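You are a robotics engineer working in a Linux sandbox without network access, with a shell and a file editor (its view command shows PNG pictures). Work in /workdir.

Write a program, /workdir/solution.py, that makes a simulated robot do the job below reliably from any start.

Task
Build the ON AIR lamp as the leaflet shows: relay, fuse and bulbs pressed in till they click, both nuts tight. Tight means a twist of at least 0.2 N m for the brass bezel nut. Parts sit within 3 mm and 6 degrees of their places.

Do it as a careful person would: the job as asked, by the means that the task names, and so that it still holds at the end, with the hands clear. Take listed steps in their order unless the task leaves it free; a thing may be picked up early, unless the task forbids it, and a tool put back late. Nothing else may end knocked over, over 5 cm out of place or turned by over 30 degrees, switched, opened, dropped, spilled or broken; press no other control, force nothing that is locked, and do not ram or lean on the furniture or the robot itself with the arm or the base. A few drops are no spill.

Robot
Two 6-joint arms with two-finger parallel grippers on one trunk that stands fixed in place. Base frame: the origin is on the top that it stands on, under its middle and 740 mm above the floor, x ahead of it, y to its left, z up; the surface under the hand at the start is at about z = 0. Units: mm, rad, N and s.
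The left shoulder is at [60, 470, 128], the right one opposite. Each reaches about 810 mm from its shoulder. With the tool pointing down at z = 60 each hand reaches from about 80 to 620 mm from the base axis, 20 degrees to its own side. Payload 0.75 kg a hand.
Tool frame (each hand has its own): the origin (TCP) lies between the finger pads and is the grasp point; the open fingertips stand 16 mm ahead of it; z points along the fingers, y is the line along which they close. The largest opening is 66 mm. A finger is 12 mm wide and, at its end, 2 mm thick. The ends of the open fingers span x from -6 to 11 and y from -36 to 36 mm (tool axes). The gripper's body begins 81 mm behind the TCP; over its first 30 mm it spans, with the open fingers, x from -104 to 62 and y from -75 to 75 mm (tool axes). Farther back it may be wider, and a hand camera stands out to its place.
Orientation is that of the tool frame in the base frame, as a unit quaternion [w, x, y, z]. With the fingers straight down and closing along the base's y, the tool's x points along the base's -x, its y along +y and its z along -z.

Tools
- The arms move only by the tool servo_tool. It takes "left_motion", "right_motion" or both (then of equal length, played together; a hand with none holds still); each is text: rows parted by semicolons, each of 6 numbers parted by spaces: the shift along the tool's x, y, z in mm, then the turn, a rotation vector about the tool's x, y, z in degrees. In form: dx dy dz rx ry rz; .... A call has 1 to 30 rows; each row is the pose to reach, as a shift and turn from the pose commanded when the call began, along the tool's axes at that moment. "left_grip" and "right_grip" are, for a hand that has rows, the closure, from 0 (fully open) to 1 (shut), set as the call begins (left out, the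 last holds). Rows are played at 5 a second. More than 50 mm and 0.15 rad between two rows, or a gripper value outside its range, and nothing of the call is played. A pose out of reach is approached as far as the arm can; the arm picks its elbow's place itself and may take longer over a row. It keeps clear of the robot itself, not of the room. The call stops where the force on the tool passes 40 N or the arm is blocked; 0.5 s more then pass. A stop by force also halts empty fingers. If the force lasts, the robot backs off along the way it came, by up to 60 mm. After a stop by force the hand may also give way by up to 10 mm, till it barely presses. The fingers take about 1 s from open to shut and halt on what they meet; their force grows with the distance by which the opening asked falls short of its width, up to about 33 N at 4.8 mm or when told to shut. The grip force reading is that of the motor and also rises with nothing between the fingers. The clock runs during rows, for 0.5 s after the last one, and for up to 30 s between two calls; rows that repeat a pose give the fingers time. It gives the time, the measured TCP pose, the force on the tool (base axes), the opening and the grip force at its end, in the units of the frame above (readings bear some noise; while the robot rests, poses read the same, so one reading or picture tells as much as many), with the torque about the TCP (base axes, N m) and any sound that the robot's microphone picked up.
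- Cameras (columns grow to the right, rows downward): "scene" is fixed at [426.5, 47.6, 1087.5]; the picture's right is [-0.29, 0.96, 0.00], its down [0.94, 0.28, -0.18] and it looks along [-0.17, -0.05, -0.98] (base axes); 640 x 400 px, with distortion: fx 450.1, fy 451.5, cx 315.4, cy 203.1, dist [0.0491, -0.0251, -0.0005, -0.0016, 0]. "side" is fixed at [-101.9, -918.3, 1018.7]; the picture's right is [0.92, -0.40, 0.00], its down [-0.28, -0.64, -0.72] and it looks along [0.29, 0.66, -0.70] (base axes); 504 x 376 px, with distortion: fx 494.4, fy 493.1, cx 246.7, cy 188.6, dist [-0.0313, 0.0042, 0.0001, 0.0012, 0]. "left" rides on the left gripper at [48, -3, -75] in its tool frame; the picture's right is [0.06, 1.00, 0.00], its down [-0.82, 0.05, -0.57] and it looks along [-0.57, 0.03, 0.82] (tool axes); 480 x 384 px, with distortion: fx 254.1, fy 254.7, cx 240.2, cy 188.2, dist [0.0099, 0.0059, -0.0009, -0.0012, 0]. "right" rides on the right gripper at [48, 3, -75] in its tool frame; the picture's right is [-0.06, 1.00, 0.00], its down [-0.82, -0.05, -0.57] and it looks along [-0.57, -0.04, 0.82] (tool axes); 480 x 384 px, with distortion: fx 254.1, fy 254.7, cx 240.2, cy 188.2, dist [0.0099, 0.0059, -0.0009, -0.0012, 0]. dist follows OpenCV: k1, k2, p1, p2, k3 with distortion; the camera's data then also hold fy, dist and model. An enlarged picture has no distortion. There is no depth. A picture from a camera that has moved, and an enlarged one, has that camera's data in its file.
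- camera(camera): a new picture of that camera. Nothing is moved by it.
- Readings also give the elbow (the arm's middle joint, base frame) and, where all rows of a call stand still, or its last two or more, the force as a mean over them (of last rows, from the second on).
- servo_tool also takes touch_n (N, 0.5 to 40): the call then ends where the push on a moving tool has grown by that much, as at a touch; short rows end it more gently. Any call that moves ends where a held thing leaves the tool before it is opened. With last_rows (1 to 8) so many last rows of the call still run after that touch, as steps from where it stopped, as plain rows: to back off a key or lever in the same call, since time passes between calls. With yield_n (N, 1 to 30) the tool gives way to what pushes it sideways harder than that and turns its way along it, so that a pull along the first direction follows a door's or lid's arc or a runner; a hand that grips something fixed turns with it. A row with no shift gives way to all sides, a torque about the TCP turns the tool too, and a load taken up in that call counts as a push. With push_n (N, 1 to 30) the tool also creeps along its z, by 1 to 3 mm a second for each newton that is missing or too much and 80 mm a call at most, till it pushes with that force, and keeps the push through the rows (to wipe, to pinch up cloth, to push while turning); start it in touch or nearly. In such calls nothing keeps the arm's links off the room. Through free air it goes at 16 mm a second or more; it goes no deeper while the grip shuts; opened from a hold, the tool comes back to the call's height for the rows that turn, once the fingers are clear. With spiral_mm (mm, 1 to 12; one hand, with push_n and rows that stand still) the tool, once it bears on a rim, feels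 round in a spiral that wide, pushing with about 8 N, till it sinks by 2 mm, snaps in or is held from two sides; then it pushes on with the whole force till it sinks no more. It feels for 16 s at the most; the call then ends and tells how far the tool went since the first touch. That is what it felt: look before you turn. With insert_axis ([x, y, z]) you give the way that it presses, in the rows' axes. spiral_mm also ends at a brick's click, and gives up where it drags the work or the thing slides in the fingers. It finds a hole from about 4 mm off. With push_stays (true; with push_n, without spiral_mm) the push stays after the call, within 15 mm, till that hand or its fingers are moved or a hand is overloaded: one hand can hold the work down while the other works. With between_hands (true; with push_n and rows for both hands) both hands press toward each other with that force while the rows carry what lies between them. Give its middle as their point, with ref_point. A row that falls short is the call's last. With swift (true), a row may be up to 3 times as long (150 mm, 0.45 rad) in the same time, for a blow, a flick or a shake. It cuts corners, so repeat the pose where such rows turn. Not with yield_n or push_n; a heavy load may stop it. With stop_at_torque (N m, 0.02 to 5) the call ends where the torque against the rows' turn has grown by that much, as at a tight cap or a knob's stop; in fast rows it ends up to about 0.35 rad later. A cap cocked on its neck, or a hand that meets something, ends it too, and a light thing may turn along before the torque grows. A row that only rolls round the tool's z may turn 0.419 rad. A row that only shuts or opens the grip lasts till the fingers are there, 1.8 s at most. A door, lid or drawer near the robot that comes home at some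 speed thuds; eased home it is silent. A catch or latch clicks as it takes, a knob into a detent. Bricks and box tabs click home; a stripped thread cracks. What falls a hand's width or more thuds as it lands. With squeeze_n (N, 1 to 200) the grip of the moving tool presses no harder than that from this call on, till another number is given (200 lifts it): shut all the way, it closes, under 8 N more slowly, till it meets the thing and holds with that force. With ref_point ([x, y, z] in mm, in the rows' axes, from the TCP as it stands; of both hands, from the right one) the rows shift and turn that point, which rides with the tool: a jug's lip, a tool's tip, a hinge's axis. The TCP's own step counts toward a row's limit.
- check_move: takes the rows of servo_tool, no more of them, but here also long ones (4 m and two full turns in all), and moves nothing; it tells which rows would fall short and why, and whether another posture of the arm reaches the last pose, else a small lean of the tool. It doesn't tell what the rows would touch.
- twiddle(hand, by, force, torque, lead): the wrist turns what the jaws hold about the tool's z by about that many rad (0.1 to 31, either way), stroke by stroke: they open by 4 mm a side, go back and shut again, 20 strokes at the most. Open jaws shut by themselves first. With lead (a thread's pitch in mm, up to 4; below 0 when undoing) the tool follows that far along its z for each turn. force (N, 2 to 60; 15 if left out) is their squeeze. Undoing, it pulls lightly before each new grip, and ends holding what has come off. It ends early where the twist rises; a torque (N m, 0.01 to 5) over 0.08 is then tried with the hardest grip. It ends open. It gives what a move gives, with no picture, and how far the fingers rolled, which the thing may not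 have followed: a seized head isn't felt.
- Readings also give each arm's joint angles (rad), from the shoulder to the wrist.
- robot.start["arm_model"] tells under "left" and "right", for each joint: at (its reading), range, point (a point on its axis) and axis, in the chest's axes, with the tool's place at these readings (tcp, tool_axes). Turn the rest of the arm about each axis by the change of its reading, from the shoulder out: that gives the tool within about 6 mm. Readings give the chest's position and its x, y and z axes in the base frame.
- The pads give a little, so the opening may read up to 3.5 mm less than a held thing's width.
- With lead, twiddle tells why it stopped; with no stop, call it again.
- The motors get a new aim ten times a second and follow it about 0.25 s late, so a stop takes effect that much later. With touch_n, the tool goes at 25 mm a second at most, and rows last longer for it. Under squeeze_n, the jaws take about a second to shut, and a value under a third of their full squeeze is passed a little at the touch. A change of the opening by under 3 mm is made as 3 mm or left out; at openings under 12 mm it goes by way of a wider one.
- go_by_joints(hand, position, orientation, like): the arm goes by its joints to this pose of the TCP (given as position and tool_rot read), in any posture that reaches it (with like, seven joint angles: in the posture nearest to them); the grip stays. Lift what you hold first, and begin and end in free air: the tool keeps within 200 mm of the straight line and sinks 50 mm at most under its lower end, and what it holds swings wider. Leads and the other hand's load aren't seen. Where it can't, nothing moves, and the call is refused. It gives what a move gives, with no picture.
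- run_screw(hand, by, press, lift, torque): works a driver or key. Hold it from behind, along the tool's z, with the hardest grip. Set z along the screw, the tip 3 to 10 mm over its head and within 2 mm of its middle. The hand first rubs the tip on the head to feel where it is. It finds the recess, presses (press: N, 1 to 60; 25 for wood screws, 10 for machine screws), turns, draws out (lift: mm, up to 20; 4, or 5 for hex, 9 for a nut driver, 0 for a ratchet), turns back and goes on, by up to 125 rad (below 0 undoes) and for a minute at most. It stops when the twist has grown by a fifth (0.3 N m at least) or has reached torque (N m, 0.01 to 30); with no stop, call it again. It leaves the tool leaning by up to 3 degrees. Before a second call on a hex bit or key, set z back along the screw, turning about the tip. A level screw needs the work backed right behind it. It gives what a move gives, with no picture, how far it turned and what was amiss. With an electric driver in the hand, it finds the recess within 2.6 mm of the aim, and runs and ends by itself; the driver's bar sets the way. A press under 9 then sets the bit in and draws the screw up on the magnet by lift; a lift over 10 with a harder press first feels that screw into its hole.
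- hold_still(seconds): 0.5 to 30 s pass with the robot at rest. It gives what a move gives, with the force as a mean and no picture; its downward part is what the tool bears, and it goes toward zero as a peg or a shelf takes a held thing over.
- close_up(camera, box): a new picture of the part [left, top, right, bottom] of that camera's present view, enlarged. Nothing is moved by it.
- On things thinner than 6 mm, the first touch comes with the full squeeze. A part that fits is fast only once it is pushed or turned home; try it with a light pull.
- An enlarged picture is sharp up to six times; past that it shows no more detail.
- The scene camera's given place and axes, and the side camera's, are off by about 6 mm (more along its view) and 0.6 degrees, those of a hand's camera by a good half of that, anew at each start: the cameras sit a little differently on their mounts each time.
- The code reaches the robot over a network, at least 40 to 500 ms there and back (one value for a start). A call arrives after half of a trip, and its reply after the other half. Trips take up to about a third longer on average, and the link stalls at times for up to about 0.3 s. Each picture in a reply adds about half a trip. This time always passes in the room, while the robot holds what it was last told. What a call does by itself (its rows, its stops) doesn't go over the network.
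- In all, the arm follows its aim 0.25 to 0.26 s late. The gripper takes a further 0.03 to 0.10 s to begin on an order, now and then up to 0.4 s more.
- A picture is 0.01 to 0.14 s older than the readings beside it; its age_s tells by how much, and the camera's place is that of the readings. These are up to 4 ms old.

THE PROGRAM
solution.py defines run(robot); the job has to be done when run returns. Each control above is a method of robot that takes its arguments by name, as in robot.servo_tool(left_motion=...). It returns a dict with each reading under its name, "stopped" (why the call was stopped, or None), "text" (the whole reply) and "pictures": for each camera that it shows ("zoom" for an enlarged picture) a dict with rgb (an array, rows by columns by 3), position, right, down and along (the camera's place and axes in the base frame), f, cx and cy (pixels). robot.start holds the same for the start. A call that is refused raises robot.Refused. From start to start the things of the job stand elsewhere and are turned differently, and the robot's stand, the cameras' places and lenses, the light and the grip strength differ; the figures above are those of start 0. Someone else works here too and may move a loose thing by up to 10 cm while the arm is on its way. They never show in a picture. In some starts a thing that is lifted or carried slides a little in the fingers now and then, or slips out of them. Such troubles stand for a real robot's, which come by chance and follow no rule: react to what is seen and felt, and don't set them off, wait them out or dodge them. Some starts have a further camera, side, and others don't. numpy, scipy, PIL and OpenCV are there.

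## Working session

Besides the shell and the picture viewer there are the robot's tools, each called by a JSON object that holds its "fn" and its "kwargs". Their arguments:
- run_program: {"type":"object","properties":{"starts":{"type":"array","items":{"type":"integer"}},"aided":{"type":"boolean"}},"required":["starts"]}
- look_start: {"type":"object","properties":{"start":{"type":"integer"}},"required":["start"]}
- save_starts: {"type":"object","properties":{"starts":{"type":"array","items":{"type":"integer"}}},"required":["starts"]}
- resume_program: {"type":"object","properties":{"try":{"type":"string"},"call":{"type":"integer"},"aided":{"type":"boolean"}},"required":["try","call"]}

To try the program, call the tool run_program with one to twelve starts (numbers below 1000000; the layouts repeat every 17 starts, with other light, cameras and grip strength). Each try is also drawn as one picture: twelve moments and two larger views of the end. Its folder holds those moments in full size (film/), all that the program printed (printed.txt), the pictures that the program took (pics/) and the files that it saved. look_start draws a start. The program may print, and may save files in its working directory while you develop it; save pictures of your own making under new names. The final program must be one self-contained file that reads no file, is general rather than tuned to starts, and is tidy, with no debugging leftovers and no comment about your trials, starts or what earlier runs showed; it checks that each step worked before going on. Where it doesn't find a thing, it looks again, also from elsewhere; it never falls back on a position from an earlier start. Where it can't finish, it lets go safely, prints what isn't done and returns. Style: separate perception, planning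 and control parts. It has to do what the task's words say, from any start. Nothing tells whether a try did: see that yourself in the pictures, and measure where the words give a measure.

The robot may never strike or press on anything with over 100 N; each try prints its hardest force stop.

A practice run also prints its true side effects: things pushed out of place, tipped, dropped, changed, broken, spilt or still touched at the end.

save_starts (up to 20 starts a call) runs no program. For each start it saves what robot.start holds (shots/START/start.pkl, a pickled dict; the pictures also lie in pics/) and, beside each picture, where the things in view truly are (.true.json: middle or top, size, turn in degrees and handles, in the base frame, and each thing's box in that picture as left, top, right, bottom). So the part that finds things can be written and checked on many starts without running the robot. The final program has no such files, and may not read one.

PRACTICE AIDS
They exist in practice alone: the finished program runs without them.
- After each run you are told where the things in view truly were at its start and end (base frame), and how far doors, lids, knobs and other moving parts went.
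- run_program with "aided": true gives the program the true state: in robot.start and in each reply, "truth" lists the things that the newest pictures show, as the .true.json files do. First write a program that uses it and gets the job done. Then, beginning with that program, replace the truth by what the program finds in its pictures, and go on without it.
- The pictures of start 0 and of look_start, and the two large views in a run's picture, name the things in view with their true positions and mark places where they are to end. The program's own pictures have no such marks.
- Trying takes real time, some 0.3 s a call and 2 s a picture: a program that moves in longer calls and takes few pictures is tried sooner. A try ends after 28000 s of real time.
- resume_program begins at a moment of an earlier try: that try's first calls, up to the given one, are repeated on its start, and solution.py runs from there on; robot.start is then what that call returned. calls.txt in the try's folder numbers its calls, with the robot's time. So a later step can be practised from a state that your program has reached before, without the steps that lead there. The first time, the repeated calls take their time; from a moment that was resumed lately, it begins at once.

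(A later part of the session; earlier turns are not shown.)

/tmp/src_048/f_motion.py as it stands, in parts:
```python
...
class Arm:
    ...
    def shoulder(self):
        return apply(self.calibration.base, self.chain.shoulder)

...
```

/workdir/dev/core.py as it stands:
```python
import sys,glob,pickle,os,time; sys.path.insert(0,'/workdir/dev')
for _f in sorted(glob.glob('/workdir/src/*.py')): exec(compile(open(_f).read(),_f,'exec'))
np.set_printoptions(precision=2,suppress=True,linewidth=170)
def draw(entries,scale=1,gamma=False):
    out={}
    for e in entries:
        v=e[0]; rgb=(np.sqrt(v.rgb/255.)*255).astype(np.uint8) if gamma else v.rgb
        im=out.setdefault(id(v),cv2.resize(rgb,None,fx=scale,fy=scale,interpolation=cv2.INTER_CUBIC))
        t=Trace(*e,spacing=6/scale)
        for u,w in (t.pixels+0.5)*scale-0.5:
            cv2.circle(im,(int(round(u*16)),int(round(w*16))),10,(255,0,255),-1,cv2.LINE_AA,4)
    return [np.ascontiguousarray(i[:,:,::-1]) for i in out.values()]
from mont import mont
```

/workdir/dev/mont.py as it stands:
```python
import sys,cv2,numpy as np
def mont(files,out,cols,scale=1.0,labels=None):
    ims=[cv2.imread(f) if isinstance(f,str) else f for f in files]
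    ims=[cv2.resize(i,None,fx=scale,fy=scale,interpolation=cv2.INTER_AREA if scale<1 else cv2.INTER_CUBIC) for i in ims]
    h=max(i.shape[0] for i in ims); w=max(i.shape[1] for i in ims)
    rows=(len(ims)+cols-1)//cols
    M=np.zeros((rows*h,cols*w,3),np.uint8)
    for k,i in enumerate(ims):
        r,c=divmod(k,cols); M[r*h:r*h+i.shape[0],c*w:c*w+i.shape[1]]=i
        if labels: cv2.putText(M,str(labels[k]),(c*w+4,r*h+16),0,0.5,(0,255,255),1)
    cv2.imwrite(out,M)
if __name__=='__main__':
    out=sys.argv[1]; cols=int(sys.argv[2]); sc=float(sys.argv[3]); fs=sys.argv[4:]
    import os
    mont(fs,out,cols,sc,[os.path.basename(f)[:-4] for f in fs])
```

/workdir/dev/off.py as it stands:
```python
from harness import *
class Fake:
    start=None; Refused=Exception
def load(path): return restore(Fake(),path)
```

```bash
cd /workdir; cat dev/harness.py; ls runs/048_start208 runs/048_start208/film; ls runs/048_start208/pics | tail -40; tail -40 runs/048_start208/calls.txt | cut -c1-200
```

```text
from core import *
import core
KINDS={k.name:k for k in (BOARD,BASE,GRID,BEZEL,BULB,FUSE,RELAY,NUT,LENS)}
class Counter:
    def __init__(s,robot,n=0): s._r=robot; s.n=n; s.start=robot.start; s.Refused=robot.Refused; s.truth=None
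    def __getattr__(s,name):
        f=getattr(s._r,name)
        def g(**k):
            s.n+=1; r=f(**k)
            if r.get('truth'): s.truth=r['truth']['things'] if isinstance(r['truth'],dict) else r['truth']
            return r
        return g
def restore(robot,path):
    C=pickle.load(open(glob.glob('/workdir/runs/'+path)[0],'rb'))
    rig=Rig.__new__(Rig); rig.robot=Counter(robot,C['n']); rig.arms=C['arms']; rig.subject=None; rig.gains=C.get('gains',dict(scene=1.0,left=1.0,right=1.0)); rig.clicked={sum(STEPS,[])[k] for k in C.get('clicked',C.get('wclicks',[]))}; rig.reply={'time_s':0}
    for a in rig.arms: a.calibration.proven=True
    job=Job.__new__(Job); job.rig=rig; job.bench=b=Bench(rig); job.worker=Worker(b); job.stale=C['stale']
    b.scene=C['scene']; b.misses=C['misses']; b.heaps=[Shape().solid(h) for h in C.get('heaps',[])]; b.alarms=C.get('alarms',[]); b.things=[]
    ALL=sum(STEPS,[]); job.worker.arm=next((a for a in rig.arms if a.name==C['arm']),None)
    for k,T,l,f,n,se in C['things']:
        t=Thing(KINDS[k],T,l); t.fitted=f; t.failures=n; t.seat=None if se is None else ALL[se]; b.things.append(t)
    job.manners={s:[] for s in ALL}; job.open_seats=[[STEPS[k][i] for i in s] for k,s in enumerate(C['seats'])]
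    return job
def whole(robot):
    go(Job(Counter(robot)))
class Enough(Exception): pass
def go(job,limit=float(os.environ.get('L',0)) or None,nsteps=None):
    t=time.time(); sys.stdout.reconfigure(line_buffering=True)
    if nsteps: job.open_seats=job.open_seats[:nsteps]
    ck=core.dev_checkpoint
    def check(j):
        if os.path.exists('/workdir/STOP'): raise Enough
        ck(j)
    core.dev_checkpoint=check
    try: job.run()
    except Enough: print('cut short')
    print('real %.0f cpu %.0f'%(time.time()-t,time.process_time())); print(' '*4000)

def pad():
    print('.\n'*1500)
runs/048_start208:
calls.txt
film
film.png
pics
printed.txt
solution.py

runs/048_start208/film:
00_0s.png
01_56s.png
02_105s.png
03_168s.png
04_266s.png
05_433s.png
06_613s.png
07_848s.png
08_1053s.png
09_1252s.png
10_1416s.png
11_1601s.png
826_scene.json
826_scene.png
827_zoom.json
827_zoom.png
828_zoom.json
828_zoom.png
829_zoom.json
829_zoom.png
830_zoom.json
830_zoom.png
831_zoom.json
831_zoom.png
832_zoom.json
832_zoom.png
833_zoom.json
833_zoom.png
836_right.json
836_right.png
841_right.json
841_right.png
847_scene.json
847_scene.png
848_zoom.json
848_zoom.png
849_zoom.json
849_zoom.png
850_zoom.json
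850_zoom.png
851_zoom.json
851_zoom.png
852_zoom.json
852_zoom.png
853_zoom.json
853_zoom.png
854_zoom.json
854_zoom.png
857_right.json
857_right.png
862_right.json
862_right.png
772 1509.7 s close_up
773 1510.0 s close_up
774 1510.2 s close_up
775 1510.5 s close_up
776 1510.8 s close_up
777 1511.0 s close_up
778 1520.0 s servo_tool
779 1521.1 s hold_still
780 1521.3 s camera
781 1528.4 s servo_tool
782 1535.1 s servo_tool
783 1537.0 s servo_tool
784 1538.2 s hold_still
785 1538.4 s camera
786 1543.1 s hold_still
787 1544.4 s servo_tool
788 1546.3 s servo_tool
789 1553.0 s servo_tool
790 1555.8 s servo_tool
791 1555.9 s camera
792 1556.2 s close_up
793 1556.5 s close_up
794 1556.7 s close_up
795 1557.0 s close_up
796 1557.3 s close_up
797 1557.6 s close_up
798 1557.9 s close_up
799 1566.6 s servo_tool
800 1567.8 s hold_still
801 1567.9 s camera
802 1575.2 s servo_tool
803 1581.9 s servo_tool
804 1583.8 s servo_tool
805 1585.0 s hold_still
806 1585.1 s camera
807 1588.5 s hold_still
808 1589.8 s servo_tool
809 1591.6 s servo_tool
810 1598.4 s servo_tool
811 1601.1 s servo_tool
```

View /workdir/runs/048_start208/pics/847_scene.png

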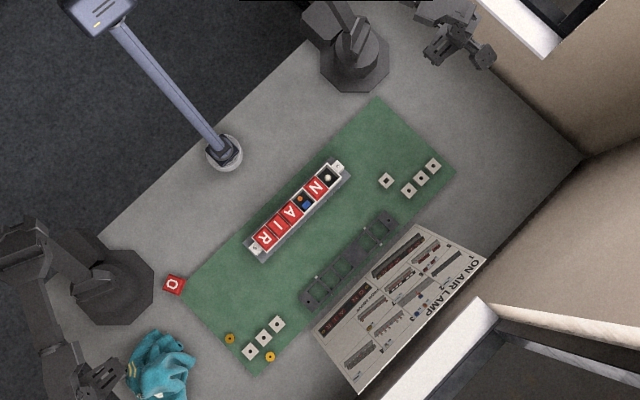

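```bash
cd /workdir; python dev/mont.py /tmp/m.png 2 1.6 runs/048_start208/pics/857_right.png runs/048_start208/pics/862_right.png; ls runs/048_start208/pics | head -20
```

```text
000_left.json
000_left.png
000_right.json
000_right.png
000_scene.json
000_scene.png
000_side.json
000_side.png
007_scene.json
007_scene.png
008_zoom.json
008_zoom.png
009_zoom.json
009_zoom.png
010_zoom.json
010_zoom.png
011_zoom.json
011_zoom.png
012_zoom.json
012_zoom.png
```

View /tmp/m.png

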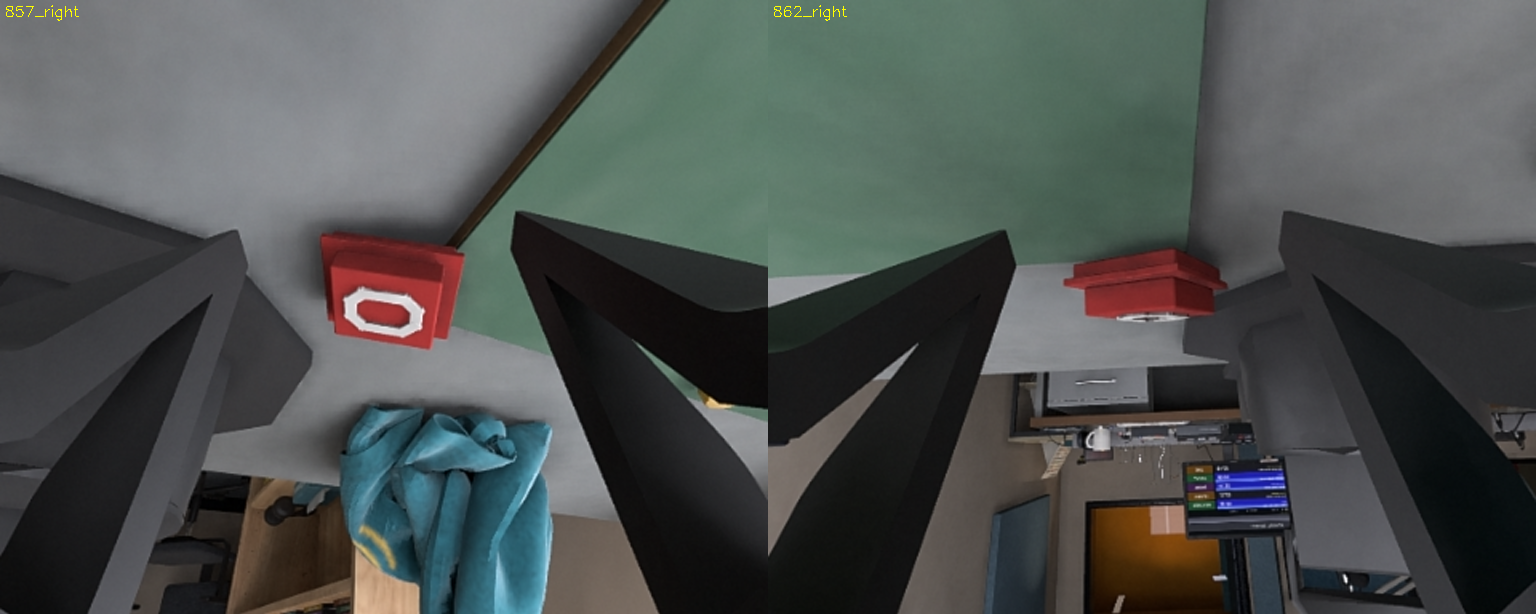

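```bash
cd /workdir/dev; cat > t208.py <<'EOF'
from off import *
import core
for d in sorted(glob.glob('/workdir/runs/046*')):
    c=sorted(glob.glob(d+'/ck*.pkl'))
    job=load(c[9][len('/workdir/runs/'):])
    print(d[-9:], job.rig.arms[1].shoulder.round(), [str(t) for t in job.bench.things if t.fitted][-3:], len(job.bench.heaps))
EOF
python t208.py; cd ..; python - <<'EOF'
import json
for n in ('857_right','862_right'):
    print(json.load(open(f'/workdir/runs/048_start208/pics/{n}.json')))
EOF
```

```text
start2006 [-201. -403.  128.] ['bulb', 'bulb', 'bulb'] 2
start2007 [-212. -514.  128.] ['bulb', 'relay', 'bulb'] 1
start2008 [-207. -413.  128.] ['bulb', 'bulb', 'bulb'] 1
start2010 [-203. -502.  128.] ['bulb', 'bulb', 'bulb'] 1
start2012 [-194. -495.  128.] ['bulb', 'bulb', 'bulb'] 1
start2016 [-206. -502.  128.] ['bulb', 'bulb', 'bulb'] 1
start2017 [-178. -499.  128.] ['bulb', 'bulb', 'bulb'] 1
start2018 [-182. -513.  128.] ['bulb', 'bulb', 'bulb'] 1
start2019 [-189. -500.  128.] ['bulb', 'bulb', 'bulb'] 1
start2020 [-204. -501.  128.] ['bulb', 'bulb', 'bulb'] 1
start2021 [-193. -499.  128.] ['bulb', 'bulb', 'bulb'] 1
start2022 [-189. -400.  128.] ['bulb', 'bulb', 'bulb'] 1
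{'position': [108.4, -244.8, 127.9], 'right': [0.886, 0.4625, -0.0333], 'down': [0.3263, -0.571, 0.7534], 'along': [0.3294, -0.6784, -0.6567], 'f': 254.1, 'cx': 240.2, 'cy': 188.2, 'fy': 254.7, 'dist': [0.0099, 0.0059, -0.0009, -0.0012, 0], 'model': 'radial', 'age_s': 0.046}
{'position': [326.8, -352.6, 78.2], 'right': [-0.0412, -0.9986, -0.0321], 'down': [-0.3133, -0.0175, 0.9495], 'along': [-0.9487, 0.0491, -0.3122], 'f': 254.1, 'cx': 240.2, 'cy': 188.2, 'fy': 254.7, 'dist': [0.0099, 0.0059, -0.0009, -0.0012, 0], 'model': 'radial', 'age_s': 0.052}
```

```bash
cd /workdir; cat src/d_find.py
```

```text
# ======================================================================================
# Perception, part 2: finding the board and the parts.
# ======================================================================================

class Thing:
    """The board, the base or a part at a pose in the world; a part first gets a seat, then it is fitted there."""

    def __init__(self, kind, T, letter=None):
        self.kind, self.T, self.letter = kind, T, letter
        self.seat, self.fitted, self.failures, self.tried = None, kind is BASE, 0, []

    def __str__(self):
        return f"{self.kind.name} {self.letter}" if self.letter else self.kind.name

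    @property
    def shape(self):
        return LETTERED[self.letter] if self.letter else self.kind.shape

    @property
    def middle(self):
        return self.T[:3, 3] + self.kind.middle * self.T[:3, 2]

    def at(self, T):
        return Thing(self.kind, T, self.letter)

    def displacement(self, motion):
        """The farthest that a motion takes any corner."""
        corners = apply(self.T, self.shape.corners[0])
        return np.linalg.norm(apply(motion, corners) - corners, axis=1).max()


def entries(view, camera, things, screens=()):
    """The layout for fit_edges of some things in one view; they hide each other, and screens hide them."""
    to_camera = inverse(camera)
    placed = [(thing.shape, to_camera @ thing.T) for thing in list(things) + list(screens)]
    return [(view, shape, T, placed[:k] + placed[k + 1:]) for k, (shape, T) in enumerate(placed[:len(things)])]


def find_board(view, things):
    """The world's pose in the robot's base frame, roughly, from a whole picture of the fixed camera."""
    maps, best = view.edge_maps(1.0), (-1.0, None)
    middle = view.on_level([view.size / 2], MAT_TOP)[0]
    for yaw in range(-12, 13, 2):
        guess = shift(300, np.clip(middle[1], -80, 80)) @ turn(z=yaw) @ shift(-40, 0, 0)
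        for reach in (80, 8):
            traces = [Trace(*entry, spacing=3) for entry in entries(view, inverse(guess) @ view.given, things)]
            slide, score = best_slide(traces, maps, reach, 2 if reach > 8 else 1)
            pixel = view.project(guess[:3, 3] + 20 * UP)
            guess = shift(*(view.on_level(pixel + slide, 20) - view.on_level(pixel, 20))[0]) @ guess
        best = max(best, (score, guess), key=lambda pair: pair[0])
    return best[1]


def fit_camera(views, camera, things, screens, spread, reaches, pivot=None):
    """The camera's pose that lays these things on the pictures' edges, and the fit."""
    pivot = camera if pivot is None else shift(*pivot)

    def placed(x):
        return moved(pivot, x) @ inverse(pivot) @ camera
    fit = fit_edges(lambda x: [entry for view in views for entry in entries(view, placed(x), things, screens)],
                    spread, reaches, spacing=6)
    return placed(fit.x), fit


def locate_hand_camera(view, doubt, things, screens):
    """Fits the pose of a hand's camera, starting from view.T, which is that far off (mm, degrees)."""
    reach, spread = 3 * np.hypot(doubt[0] / 200, np.radians(doubt[1])) * view.focal[0], np.repeat(doubt, 3)

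    def refined(start, reaches=(12, 9, 7, 5, 4, 3, 2, 2)):
        return fit_camera([view], start, things, screens(start), 2 * spread + np.repeat((1, 0.3), 3), reaches)

    def aimed(start):
        traces = [Trace(*entry, spacing=6) for entry in entries(view, start, things, screens(start))]
        slide, score = best_slide(traces, view.edge_maps(2.0), min(reach, 70), 2)
        return score, start @ turn(*np.degrees([slide[1], -slide[0]] / view.focal), 0)
    if reach < 5:
        return refined(view.T, (5, 3, 2, 2))
    random, best = np.random.default_rng(0), refined(view.T)
    for count in (8, 30, 60):
        if best[1].support > 0.8 or best[1].count < 60:
            break
        offsets = random.normal(0, spread * (1, 1, 0.6, 0, 0, 0.8), (count, 6))
        starts = [aimed(view.T @ from_vector(offset)) for offset in offsets]
        starts = [start for _, start in sorted(starts, key=lambda pair: -pair[0])[:3]] + [best[0]]
        best = max([best] + [refined(start) for start in starts], key=lambda found: found[1].support)
    return best


def tile_boxes(view, points, zoom):
    """Boxes of the picture whose enlargements together show these points."""
    pixels, size = view.project(points), view.size / zoom
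    pixels, boxes = pixels[view.contains(pixels, 2)], []
    while len(pixels):
        corner = pixels[pixels[:, 1].argmin()]
        options = [np.clip(corner - size * (share, 0.08), 0, view.size - size) for share in np.arange(0.08, 1, 0.12)]
        covers = [(np.abs(pixels - option - size / 2) < size * 0.44).all(1) | (pixels == corner).all(1)
                  for option in options]
        best = int(np.argmax([cover.sum() for cover in covers]))
        boxes.append(np.r_[options[best], options[best] + size])
        pixels = pixels[~covers[best]]
    return boxes


class Plan:
    """The table seen from straight above, pieced together from views; one pixel is one millimetre."""

    def __init__(self, views, low, high, z=18.0):
        self.views, self.low, self.z = views, np.array(low, float), z
        grid = np.stack(np.meshgrid(np.arange(low[0], high[0]), np.arange(low[1], high[1]), [z], indexing="ij"), -1)
        points, shape = grid.reshape(-1, 3), grid.shape[:2]
        self.rgb, self.source = np.zeros(shape + (3,), np.uint8), np.full(shape, -1)
        inset = np.zeros(shape)
        for k, view in enumerate(views):
            pixels = view.project(points).reshape(shape + (2,))
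            depth = np.minimum(pixels, view.size - 1 - pixels).min(-1)
            better = depth > inset
            self.rgb[better] = view.sample(pixels, view.rgb)[better]
            self.source[better], inset[better] = k, depth[better]
        self.level = float(np.median(self.rgb[self.source >= 0][:, 1])) if (self.source >= 0).any() else 1.0

    def spots(self, kind):
        """Places that have a kind's colour, the likeliest first, each with the view that shows it."""
        found = []
        for colour in kind.colours:
            mask = cv2.morphologyEx(coloured(self.rgb, colour, self.level).astype(np.uint8), cv2.MORPH_CLOSE,
                                    np.ones((1, 1) if colour == "white" else (4, 4), np.uint8))
            if kind in (NUT, LENS):
                mask = without_holes(mask, 900 if kind is LENS else 90)
            depth = cv2.GaussianBlur(cv2.distanceTransform(mask, cv2.DIST_L2, 5), (0, 0), 1.5)
            least, most = {LENS: (10, 60), NUT: (2.2 if colour == "brass" else 9, 14)}.get(kind, (3.5, 1e4))
            merit = depth if colour != "white" else depth / 20
            if kind is BULB:
                bright = np.sqrt(self.rgb.min(2).astype(np.float32))
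                merit = cv2.GaussianBlur(bright, (0, 0), 4) - 0.5 * cv2.GaussianBlur(bright, (0, 0), 12)
            peaks = (merit >= cv2.dilate(merit, np.ones((15, 15)))) & (depth > least) & (depth < most)
            found += [(merit[i, j], np.r_[self.low + (i, j), self.z], self.views[self.source[i, j]])
                      for i, j in np.argwhere(peaks)]
        return [spot[1:] for spot in sorted(found, key=lambda spot: -spot[0])]


def without_holes(mask, largest):
    _, labels, stats, _ = cv2.connectedComponentsWithStats(1 - mask, connectivity=4)
    return mask | (stats[:, cv2.CC_STAT_AREA] < largest)[labels].astype(np.uint8)


def coloured(rgb, colour, level):
    """Which pixels have this colour; level is the brightness of the ground in that picture."""
    r, g, b = np.moveaxis(rgb.astype(np.float32) + 3, -1, 0)
    return {"red": lambda: (r > 2.1 * g) & (r > 2.0 * b) & (g < 1.45 * b),
            "orange": lambda: ((r > 1.22 * g) | (r > 250)) & (g > 1.3 * b) & (g < 2.7 * b) & (r > 1.7 * b),
            "brass": lambda: (r > 0.9 * g) & (r < 1.65 * g) & (g > 1.4 * b),
            "teal": lambda: (g > 1.4 * r) & (b > 1.55 * r) & (b < 1.4 * g),
            "blue": lambda: (b > 1.6 * r) & (b > 1.3 * g),
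            "white": lambda: np.minimum(np.minimum(r, g), 1.1 * b) > min(1.5 * level, 215)}[colour]()


def find_heaps(view):
    """The cloth that lies about on the table, as convex heaps."""
    mask = cv2.morphologyEx(coloured(view.rgb, "teal", view.level).astype(np.uint8), cv2.MORPH_OPEN, np.ones((3, 3)))
    mask, heaps = cv2.morphologyEx(mask, cv2.MORPH_CLOSE, np.ones((7, 7))), []
    for contour in cv2.findContours(mask, cv2.RETR_EXTERNAL, cv2.CHAIN_APPROX_SIMPLE)[0]:
        if cv2.contourArea(contour) > 300:
            low, high = (view.on_level(cv2.convexHull(contour)[:, 0], z) for z in (0.0, 55.0))
            middle = (high.min(0) + high.max(0)) / 2
            if not ground(middle) and (np.abs(middle[:2]) < (350, 750)).all():
                heaps.append(Shape().solid(np.vstack([low, high, middle + 0.65 * (high - middle) + 35 * UP])))
    return heaps


def colour_share(thing, view, screens=()):
    """How much of a part's body shows its colour in this view."""
    corners = thing.shape.corners[-1]
    middle = corners.mean(0)
    inside = np.vstack([middle + share * (corners - middle) for share in (0.5, 0.65, 0.8)])
    points = apply(thing.T, inside)
    pixels = view.project(points)
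    keep = view.contains(pixels)
    for screen in screens:
        to_screen = inverse(screen.T)
        keep &= ~screen.shape.hides(apply(to_screen, view.T[:3, 3]), apply(to_screen, points))
    if keep.sum() < 4:
        return 0.0
    rgb = view.sample(pixels[keep][None], view.rgb)[0]
    return float(np.any([coloured(rgb, colour, view.level) for colour in thing.kind.colours], 0).mean())


def near(things, point, distance=70.0):
    """The things that may reach to within about this distance of a point."""
    return [thing for thing in things
            if thing.shape.clearance(apply(inverse(thing.T), [point]))[0] < distance]


def fit_thing(thing, views, screens, doubt, slide=False, axes=np.eye(3)):
    """The part as the views show it. doubt is how far off it may be: mm, mm in height and degrees,
    or six such figures along and about the given axes."""
    doubt = np.array(doubt if len(doubt) == 6 else [doubt[0], *doubt, doubt[2], doubt[2]], float)
    pivot = thing.T @ shift(z=thing.kind.middle)
    distance = np.linalg.norm(pivot[:3, 3] - views[0].T[:3, 3])
    scale = views[0].focal[0] / distance

    def placed(x):
        return thing.at(moved(pivot, np.r_[axes @ x[:3], axes @ x[3:]]) @ shift(z=-thing.kind.middle))

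    def layout(x):
        return [entries(view, view.T, [placed(x)], view.screens + screens)[0] for view in views]
    start = np.zeros(6)
    if slide:
        view = views[0]
        offset, _ = best_slide([Trace(*layout(start)[0])], view.edge_maps(min(0.7 * scale, 2.5)),
                               2 * doubt[0] * scale, 1 + (scale > 2))
        start[:3] = (view.T[:3, 3] + distance * view.rays(view.project(pivot[:3, 3]) + offset)[0] - pivot[:3, 3]) @ axes
    last = max(2.0, 0.7 * scale)
    reaches = np.geomspace(max(min(doubt[0] + 0.12 * doubt[4], 4.0) * scale, 1.5 * last), last, 6)
    fit = fit_edges(layout, doubt, reaches, start, max(2.5, scale))
    return placed(fit.x), fit


def read_letter(lens, view):
    """The lens with its letter, turned so that the letter's top points along its x; and how well that matches."""
    steps = np.arange(-FACE_HALF, FACE_HALF + 0.1, 1.0)
    face = np.stack(np.meshgrid(steps, steps, [LETTER_TOP], indexing="ij"), -1).reshape(-1, 3)
    options = []
    for quarter in range(4):
        T = lens.T @ turn(z=90 * quarter)
        white = view.sample(view.project(apply(T, face))[None], view.rgb)[0][:, 1].astype(float)
        for letter, mask in LETTER_MASKS.items():
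            print_ = cv2.blur(mask.astype(np.float32), (25, 25))[::FACE_SCALE, ::FACE_SCALE].ravel()
            options.append((float(np.corrcoef(white + 1e-6 * print_, print_)[0, 1]), Thing(LENS, T, letter)))
    match, lens = max(options, key=lambda option: option[0])
    return lens, match


def rest_poses(kind, point, others):
    """How a part may lie near a point: (turns, height of its middle, how likely)."""
    outward = np.asarray(point[:2]) - MAT_CENTRE
    rim = np.abs(np.abs(outward) - MAT_HALF)
    levels = {ground(point), ground(point, others), *((0.0, MAT_TOP) if rim.min() < 10 else ())}
    grounds = [(np.eye(4), level) for level in levels]
    for k in np.flatnonzero(rim < 25):
        slope = np.cross(UP, np.eye(3)[k]) * np.sign(outward[k]) * (14 if kind is LENS else 25)
        grounds.append((turn(*slope), MAT_TOP / 2))
    for (slope, level), (rest, height, odds) in itertools.product(grounds, kind.rests):
        yaws = np.arange(0, max(kind.period, 1) if abs(rest[2, 2]) > 0.99 else 360, 12.0)
        yield [slope @ turn(z=yaw) @ rest for yaw in yaws], level + height, odds


def sunk(thing):
    """How deep a thing reaches into the table or the mat."""
    return max(-FLOOR.clearance(apply(thing.T, thing.shape.cloud)).min(), 0.0)


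def judge(thing, fit, view, screens):
    """How well a fitted part agrees with a view, from 0 to 1."""
    if any(other.shape.clearance(apply(inverse(other.T), [thing.middle]))[0] < 2 for other in screens):
        return 0.0
    share = colour_share(thing, view, view.screens + screens) if thing.kind.colours else 1.0
    return fit.support * min(share / (0.35 if thing.kind is LENS else 0.75), 1) * fit.count / (fit.count + 8)


def recognise(kind, point, view, others):
    """The part of this kind that best explains a coloured spot, and a score from 0 to 1."""
    screens, ray = near(others, point), view.project(point)
    scale = view.focal[0] / np.linalg.norm(point - view.T[:3, 3])
    maps, best = view.edge_maps(min(0.9 * scale, 2.5)), (None, 0.0)
    for turns, height, odds in rest_poses(kind, point, screens):
        middle, options = view.on_level(ray, height)[0], []
        for T in turns:
            thing = Thing(kind, shift(*middle) @ T @ shift(z=-kind.middle))
            trace = Trace(*entries(view, view.T, [thing], view.screens)[0], spacing=max(2.5, scale))
            if len(trace) > 10:
                slide, score = best_slide([trace], maps, (9 if kind is LENS else 6) * scale, 1 + (scale > 2))
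                options.append((score, thing.at(shift(*(view.on_level(ray + slide, height)[0] - middle)) @ thing.T)))
        peaks = [option for k, option in enumerate(options)
                 if option[0] >= max(options[k - 1][0], options[(k + 1) % len(options)][0])]
        for _, start in sorted(peaks, key=lambda option: -option[0])[:4]:
            thing, fit = fit_thing(start, [view], screens, (2.0, 2.5, 12.0))
            match = 1.0
            if kind is LENS:
                thing, match = read_letter(thing, view)
                thing, fit = fit_thing(thing, [view], screens, (1.5, 2.5, 8.0))
                thing, match = read_letter(thing, view)
            score = judge(thing, fit, view, screens) * min(match / 0.8, 1) * odds - 0.015 * sunk(thing)
            if score > best[1]:
                best = (thing, score)
    return best


def find_parts(plan, known, unlikely, least=0.5):
    """The parts in a plan that are missing among the known things; unlikely tells which places to pass over."""
    found, wanted = [], {kind: kind.count - sum(thing.kind is kind for thing in known) for kind in PARTS}
    for kind in PARTS:
        options, tried = [], []
        for point, view in plan.spots(kind):
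            if sum(score > least + 0.12 for _, score in options) >= wanted[kind] or len(tried) > 24:
                break
            taken = [thing for thing in known + found + [thing for thing, score in options if score > least]
                     if thing.kind in PARTS or thing.kind is GRID and not thing.fitted and kind.colours[-1] == "white"]
            eye, end = view.T[:3, 3], view.on_level(view.project(point), -5)
            covers = [(LEAFLET, np.eye(4))] + [(thing.shape, inverse(thing.T)) for thing in taken]
            if any(np.linalg.norm(point - other) < 6 for other in tried) or any(
                    shape.hides(apply(T, eye), apply(T, end))[0] for shape, T in covers):
                continue
            tried.append(point)
            thing, score = recognise(kind, point, view, known + found)
            if thing and not unlikely(thing.middle):
                options.append((thing, score))
            if DEBUG: print("   spot", kind.name, point.round(), round(score, 2))  # DEV
        chosen = []
        for thing, score in sorted(options, key=lambda option: -option[1]):
            if score > least and len(chosen) < wanted[kind] and not any(
                    np.linalg.norm(thing.middle - other.middle) < 12 or thing.letter and thing.letter == other.letter
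                    for other in chosen + found + [other for other in known if other.kind.colours]):
                thing.score = score  # DEV
                chosen.append(thing)
        found += chosen
    return found


def still_there(part, tiles, screens):
    """Whether the fixed camera's pictures show a loose part where it was."""
    view = min(tiles, key=lambda tile: np.abs(tile.project(part.middle)[0] / tile.size - 0.5).max())
    found, fit = fit_thing(part, [view], screens, (1.0, 1.0, 4.0))
    return judge(found, fit, view, screens) > 0.6


def has_left(thing, view, screens):
    """Whether a close view shows clearly that a loose thing is no longer where it was."""
    def layout(x):
        return entries(view, view.T, [thing.at(shift(*x) @ thing.T)], screens)
    points = Trace(*layout(np.zeros(3))[0]).points
    if len(points) < (25 if thing.kind in PARTS else 60):
        return False
    scale = view.focal[0] / np.median(np.linalg.norm(apply(thing.T, points) - view.T[:3, 3], axis=1))
    fit = fit_edges(layout, (3.0, 3.0, 3.0), np.maximum(scale * np.array([5, 4, 3, 2.5]), 3))
    return fit.support < (0.62 if thing.kind is GRID else 0.34) and not (
        thing.kind.colours and colour_share(thing, view, screens) > 0.15)


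def measure_loose(part, views, screens):
    """A loose part as close views show it, and a score from 0 to 1."""
    spread = 10.0 if part.kind in PARTS else 2.0
    starts = [fit_thing(part, [view], screens, (4.0, 4.0, 0.7 * spread), slide=True)[0] for view in views]
    if part.kind in PARTS:
        starts += [recognise(part.kind, part.middle, view, screens)[0] for view in views]
    options = []
    for start in [part] + [start for start in starts if start and start.letter == part.letter]:
        for doubt in ((3.0, 3.0, spread), (1.5, 1.5, 0.6 * spread)):
            start, fit = fit_thing(start, views, screens, doubt)
        options.append((start, np.mean([judge(start, fit, view, screens) for view in views])))
    return max(options, key=lambda option: option[1])


def measure_held(part, tool, view, touched):
    """A held part as the hand's camera shows it, and a score.

    It may have slid between the pads; if it has touched anything, it may also have been pushed back or swung round.
    """
    found, fit = fit_thing(part, [view], [], (0.6, 0.6, 0.6, 0.7, 1.5, 0.7), axes=tool[:3, :3])
    best, pads = (found, fit.support), tool @ shift(PAD_MIDDLE, 0, 10)
    shoves, play = ([(0, 7), (20, 0), (-20, 0), (40, 0), (-40, 0)], 12.0) if touched else ([], 2.0)
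    for swing, back in [(0, 0)] + shoves if fit.support < 0.72 else ():
        start = part.at(pads @ turn(y=swing) @ inverse(pads) @ part.T @ shift(z=back))
        start = fit_thing(start, [view], [], (4.0, 1.0, 4.0, 1.5, play, 1.5), True, tool[:3, :3])[0]
        found, fit = fit_thing(start, [view], [], (1.0, 0.6, 1.0, 1.0, min(play, 3.0), 1.0), axes=tool[:3, :3])
        gripped = part.shape.clearance(apply(inverse(found.T) @ tool, [(PAD_MIDDLE, 0, z) for z in (0, 8, 15)])).min()
        score = fit.support * fit.count / (fit.count + 4) - 0.2 - 0.002 * abs(swing) - 0.005 * back
        if score > best[1] and gripped < 3:
            best = (found, score)
    return best


def measure_seated(part, views, screens, entry):
    """A part that stands in its seat, fully home or higher, as views show it; and a score from 0 to 1."""
    play, tilt = (0.4, 2.0) if part.kind in PINS + (NUT,) else (0.8, 3.0 if part.kind is LENS else 0.7)
    options = []
    for height in np.arange(0, min(entry, 14), 2.5):
        start = part.at(shift(z=height) @ part.T)
        found, fit = fit_thing(start, views, screens, (play, play, 1.5, tilt, tilt, tilt))
        if np.linalg.norm((found.T - part.T)[:2, 3]) < 2.5:
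            options.append((found, fit.support * fit.count / (fit.count + 4)))
    return max(options, key=lambda option: option[1] - 0.01 * (option[0].T - part.T)[2, 3], default=(part, 0.0))


def measure_frame(thing, view, screens, wide):
    """The base or the fitted grid as one close view shows it, and the fit; it may have slid on its level."""
    options = [fit_thing(thing, [view], screens, (0.6, 0.6, 0.05, 0.02, 0.02, 0.2))]
    for yaw in (0, 2.5, -2.5) if wide else ():
        start, _ = fit_thing(thing.at(thing.T @ turn(z=yaw)), [view], screens, (7.0, 7.0, 0.05, 0.02, 0.02, 1.5), True)
        start = thing.at(level(start.T @ inverse(thing.T)) @ thing.T)
        options.append(fit_thing(start, [view], screens, (1.5, 1.5, 0.05, 0.02, 0.02, 0.6)))
    return max(options, key=lambda option: option[1].support + 0.06 * (option is options[0]))


def at_rest(thing, others):
    """A frame as it would lie after a fall onto the other things; what only its rim would touch does not count."""
    T, (half_x, half_y, _) = level(thing.T), thing.shape.corners[0].max(0) - 5
    spots = np.array(list(itertools.product(np.linspace(-half_x, half_x, 11), np.linspace(-half_y, half_y, 45), [1])))
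    points, tops = apply(T, spots), np.zeros(len(spots))
    solids = [(FLOOR, np.eye(4))] + [(other.shape, inverse(other.T)) for other in others]
    for z, (shape, to_shape) in itertools.product(np.arange(2, STUD_TOP, 2), solids):
        tops[shape.clearance(apply(to_shape, points + (z - 2) * UP)) < 0] = z
    a, b, z = linprog((0, 0, 1), -spots, -tops, bounds=(None, None)).x
    return thing.at(T @ frame((0, 0, z), (-a, -b, 1), (0, 1, 0)))


def mosaic(tiles, points):
    """One view of these points, pieced together from enlargements of one camera's picture."""
    first = tiles[0]
    pixels = first.project(points)
    centre, (width, height) = first.centre - pixels.min(0), np.ptp(pixels, axis=0).astype(int)
    rgb = np.zeros((height, width, 3), np.uint8)
    for tile in tiles:
        scale = first.focal / tile.focal
        cv2.warpAffine(tile.rgb, np.c_[np.diag(scale), centre - scale * tile.centre], (width, height), rgb,
                       borderMode=cv2.BORDER_TRANSPARENT)
    right, down, along, position = first.T[:3].T
    return View(dict(rgb=rgb, f=first.focal[0], fy=first.focal[1], cx=centre[0], cy=centre[1],
                     right=right, down=down, along=along, position=position))


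def covered(view, points):
    """The part of a view that the hull of these points covers, as a mask."""
    hull = cv2.convexHull(view.project(points).astype(np.int32))
    return cv2.fillConvexPoly(np.zeros(view.rgb.shape[:2], np.uint8), hull, 1) > 0


def frame_candidates(thing, view, mask):
    """The level poses, all around where a frame was, that lay it best on the edges in a part of a view."""
    scale = view.focal[0] / np.linalg.norm(thing.middle - view.T[:3, 3])
    maps, yaws = view.edge_maps(1.3 * scale) * mask, heading(thing.T[:3, 0]) + np.arange(-45, 46, 1.5)

    def slid(yaw):
        start = thing.at(shift(*thing.T[:3, 3]) @ turn(z=yaw))
        trace = Trace(*entries(view, view.T, [start])[0], spacing=7 * scale)
        slide, score = best_slide([trace], maps, (130 if thing.fitted else 240) * scale, 2)
        middle = view.on_level(view.project(start.middle) + slide, start.middle[2])[0]
        return score, start.at(shift(*(middle - start.middle)) @ start.T)
    return [start for half_turn in np.arange(0, thing.kind.period, 180)
            for _, start in sorted(map(slid, yaws + half_turn), key=lambda pair: -pair[0])[:3]]


def misfits(thing):
    """Where a frame may truly be if its fit has caught on the wrong side of a wall, a cell along, or end for end."""
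    slips = [shift(5), shift(-5), shift(y=5), shift(y=-5), shift(y=48), shift(y=-48)]
    return [thing.at(thing.T @ T) for T in slips + [turn(z=180)] * (thing.kind is BEZEL)]


def find_frame(thing, tiles, screens):
    """The base, the grid or the bezel, looked for where it was and then all around; and the fit's support.

    The frames look much alike, so a loose one is also sought with the others left out.
    """
    def refined(start):
        shown = [view for view in tiles if view.contains(view.project(apply(start.T, start.shape.cloud))).any()]
        found, fit = fit_thing(start, shown or tiles, screens, (4.0, 4.0, 2.0))
        return found, fit.support

    def improved(best, starts):
        rival = max(map(refined, starts), key=lambda pair: pair[1])
        return rival if rival[1] > best[1] + 0.04 else best
    best = refined(thing)
    if best[1] < 0.8:
        table = rectangle(210, 450, MAT_TOP, (52, 0))
        view = mosaic(tiles, np.vstack([table, rectangle(200, 200, MAT_TOP, thing.middle)]))
        starts = frame_candidates(thing, view, covered(view, table))
        if not thing.fitted:
            taken = [covered(view, apply(other.T, other.shape.cloud)) for other in screens if other.kind is not BOARD]
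            starts += frame_candidates(thing, view, covered(view, table) & ~np.any(taken, 0))
            starts = [at_rest(start, screens) for start in starts]
        best = improved(best, starts)
    for _ in range(2):
        if best[1] < 0.9:
            best = improved(best, misfits(best[0]))
    return best
DEBUG = False  # DEV
```

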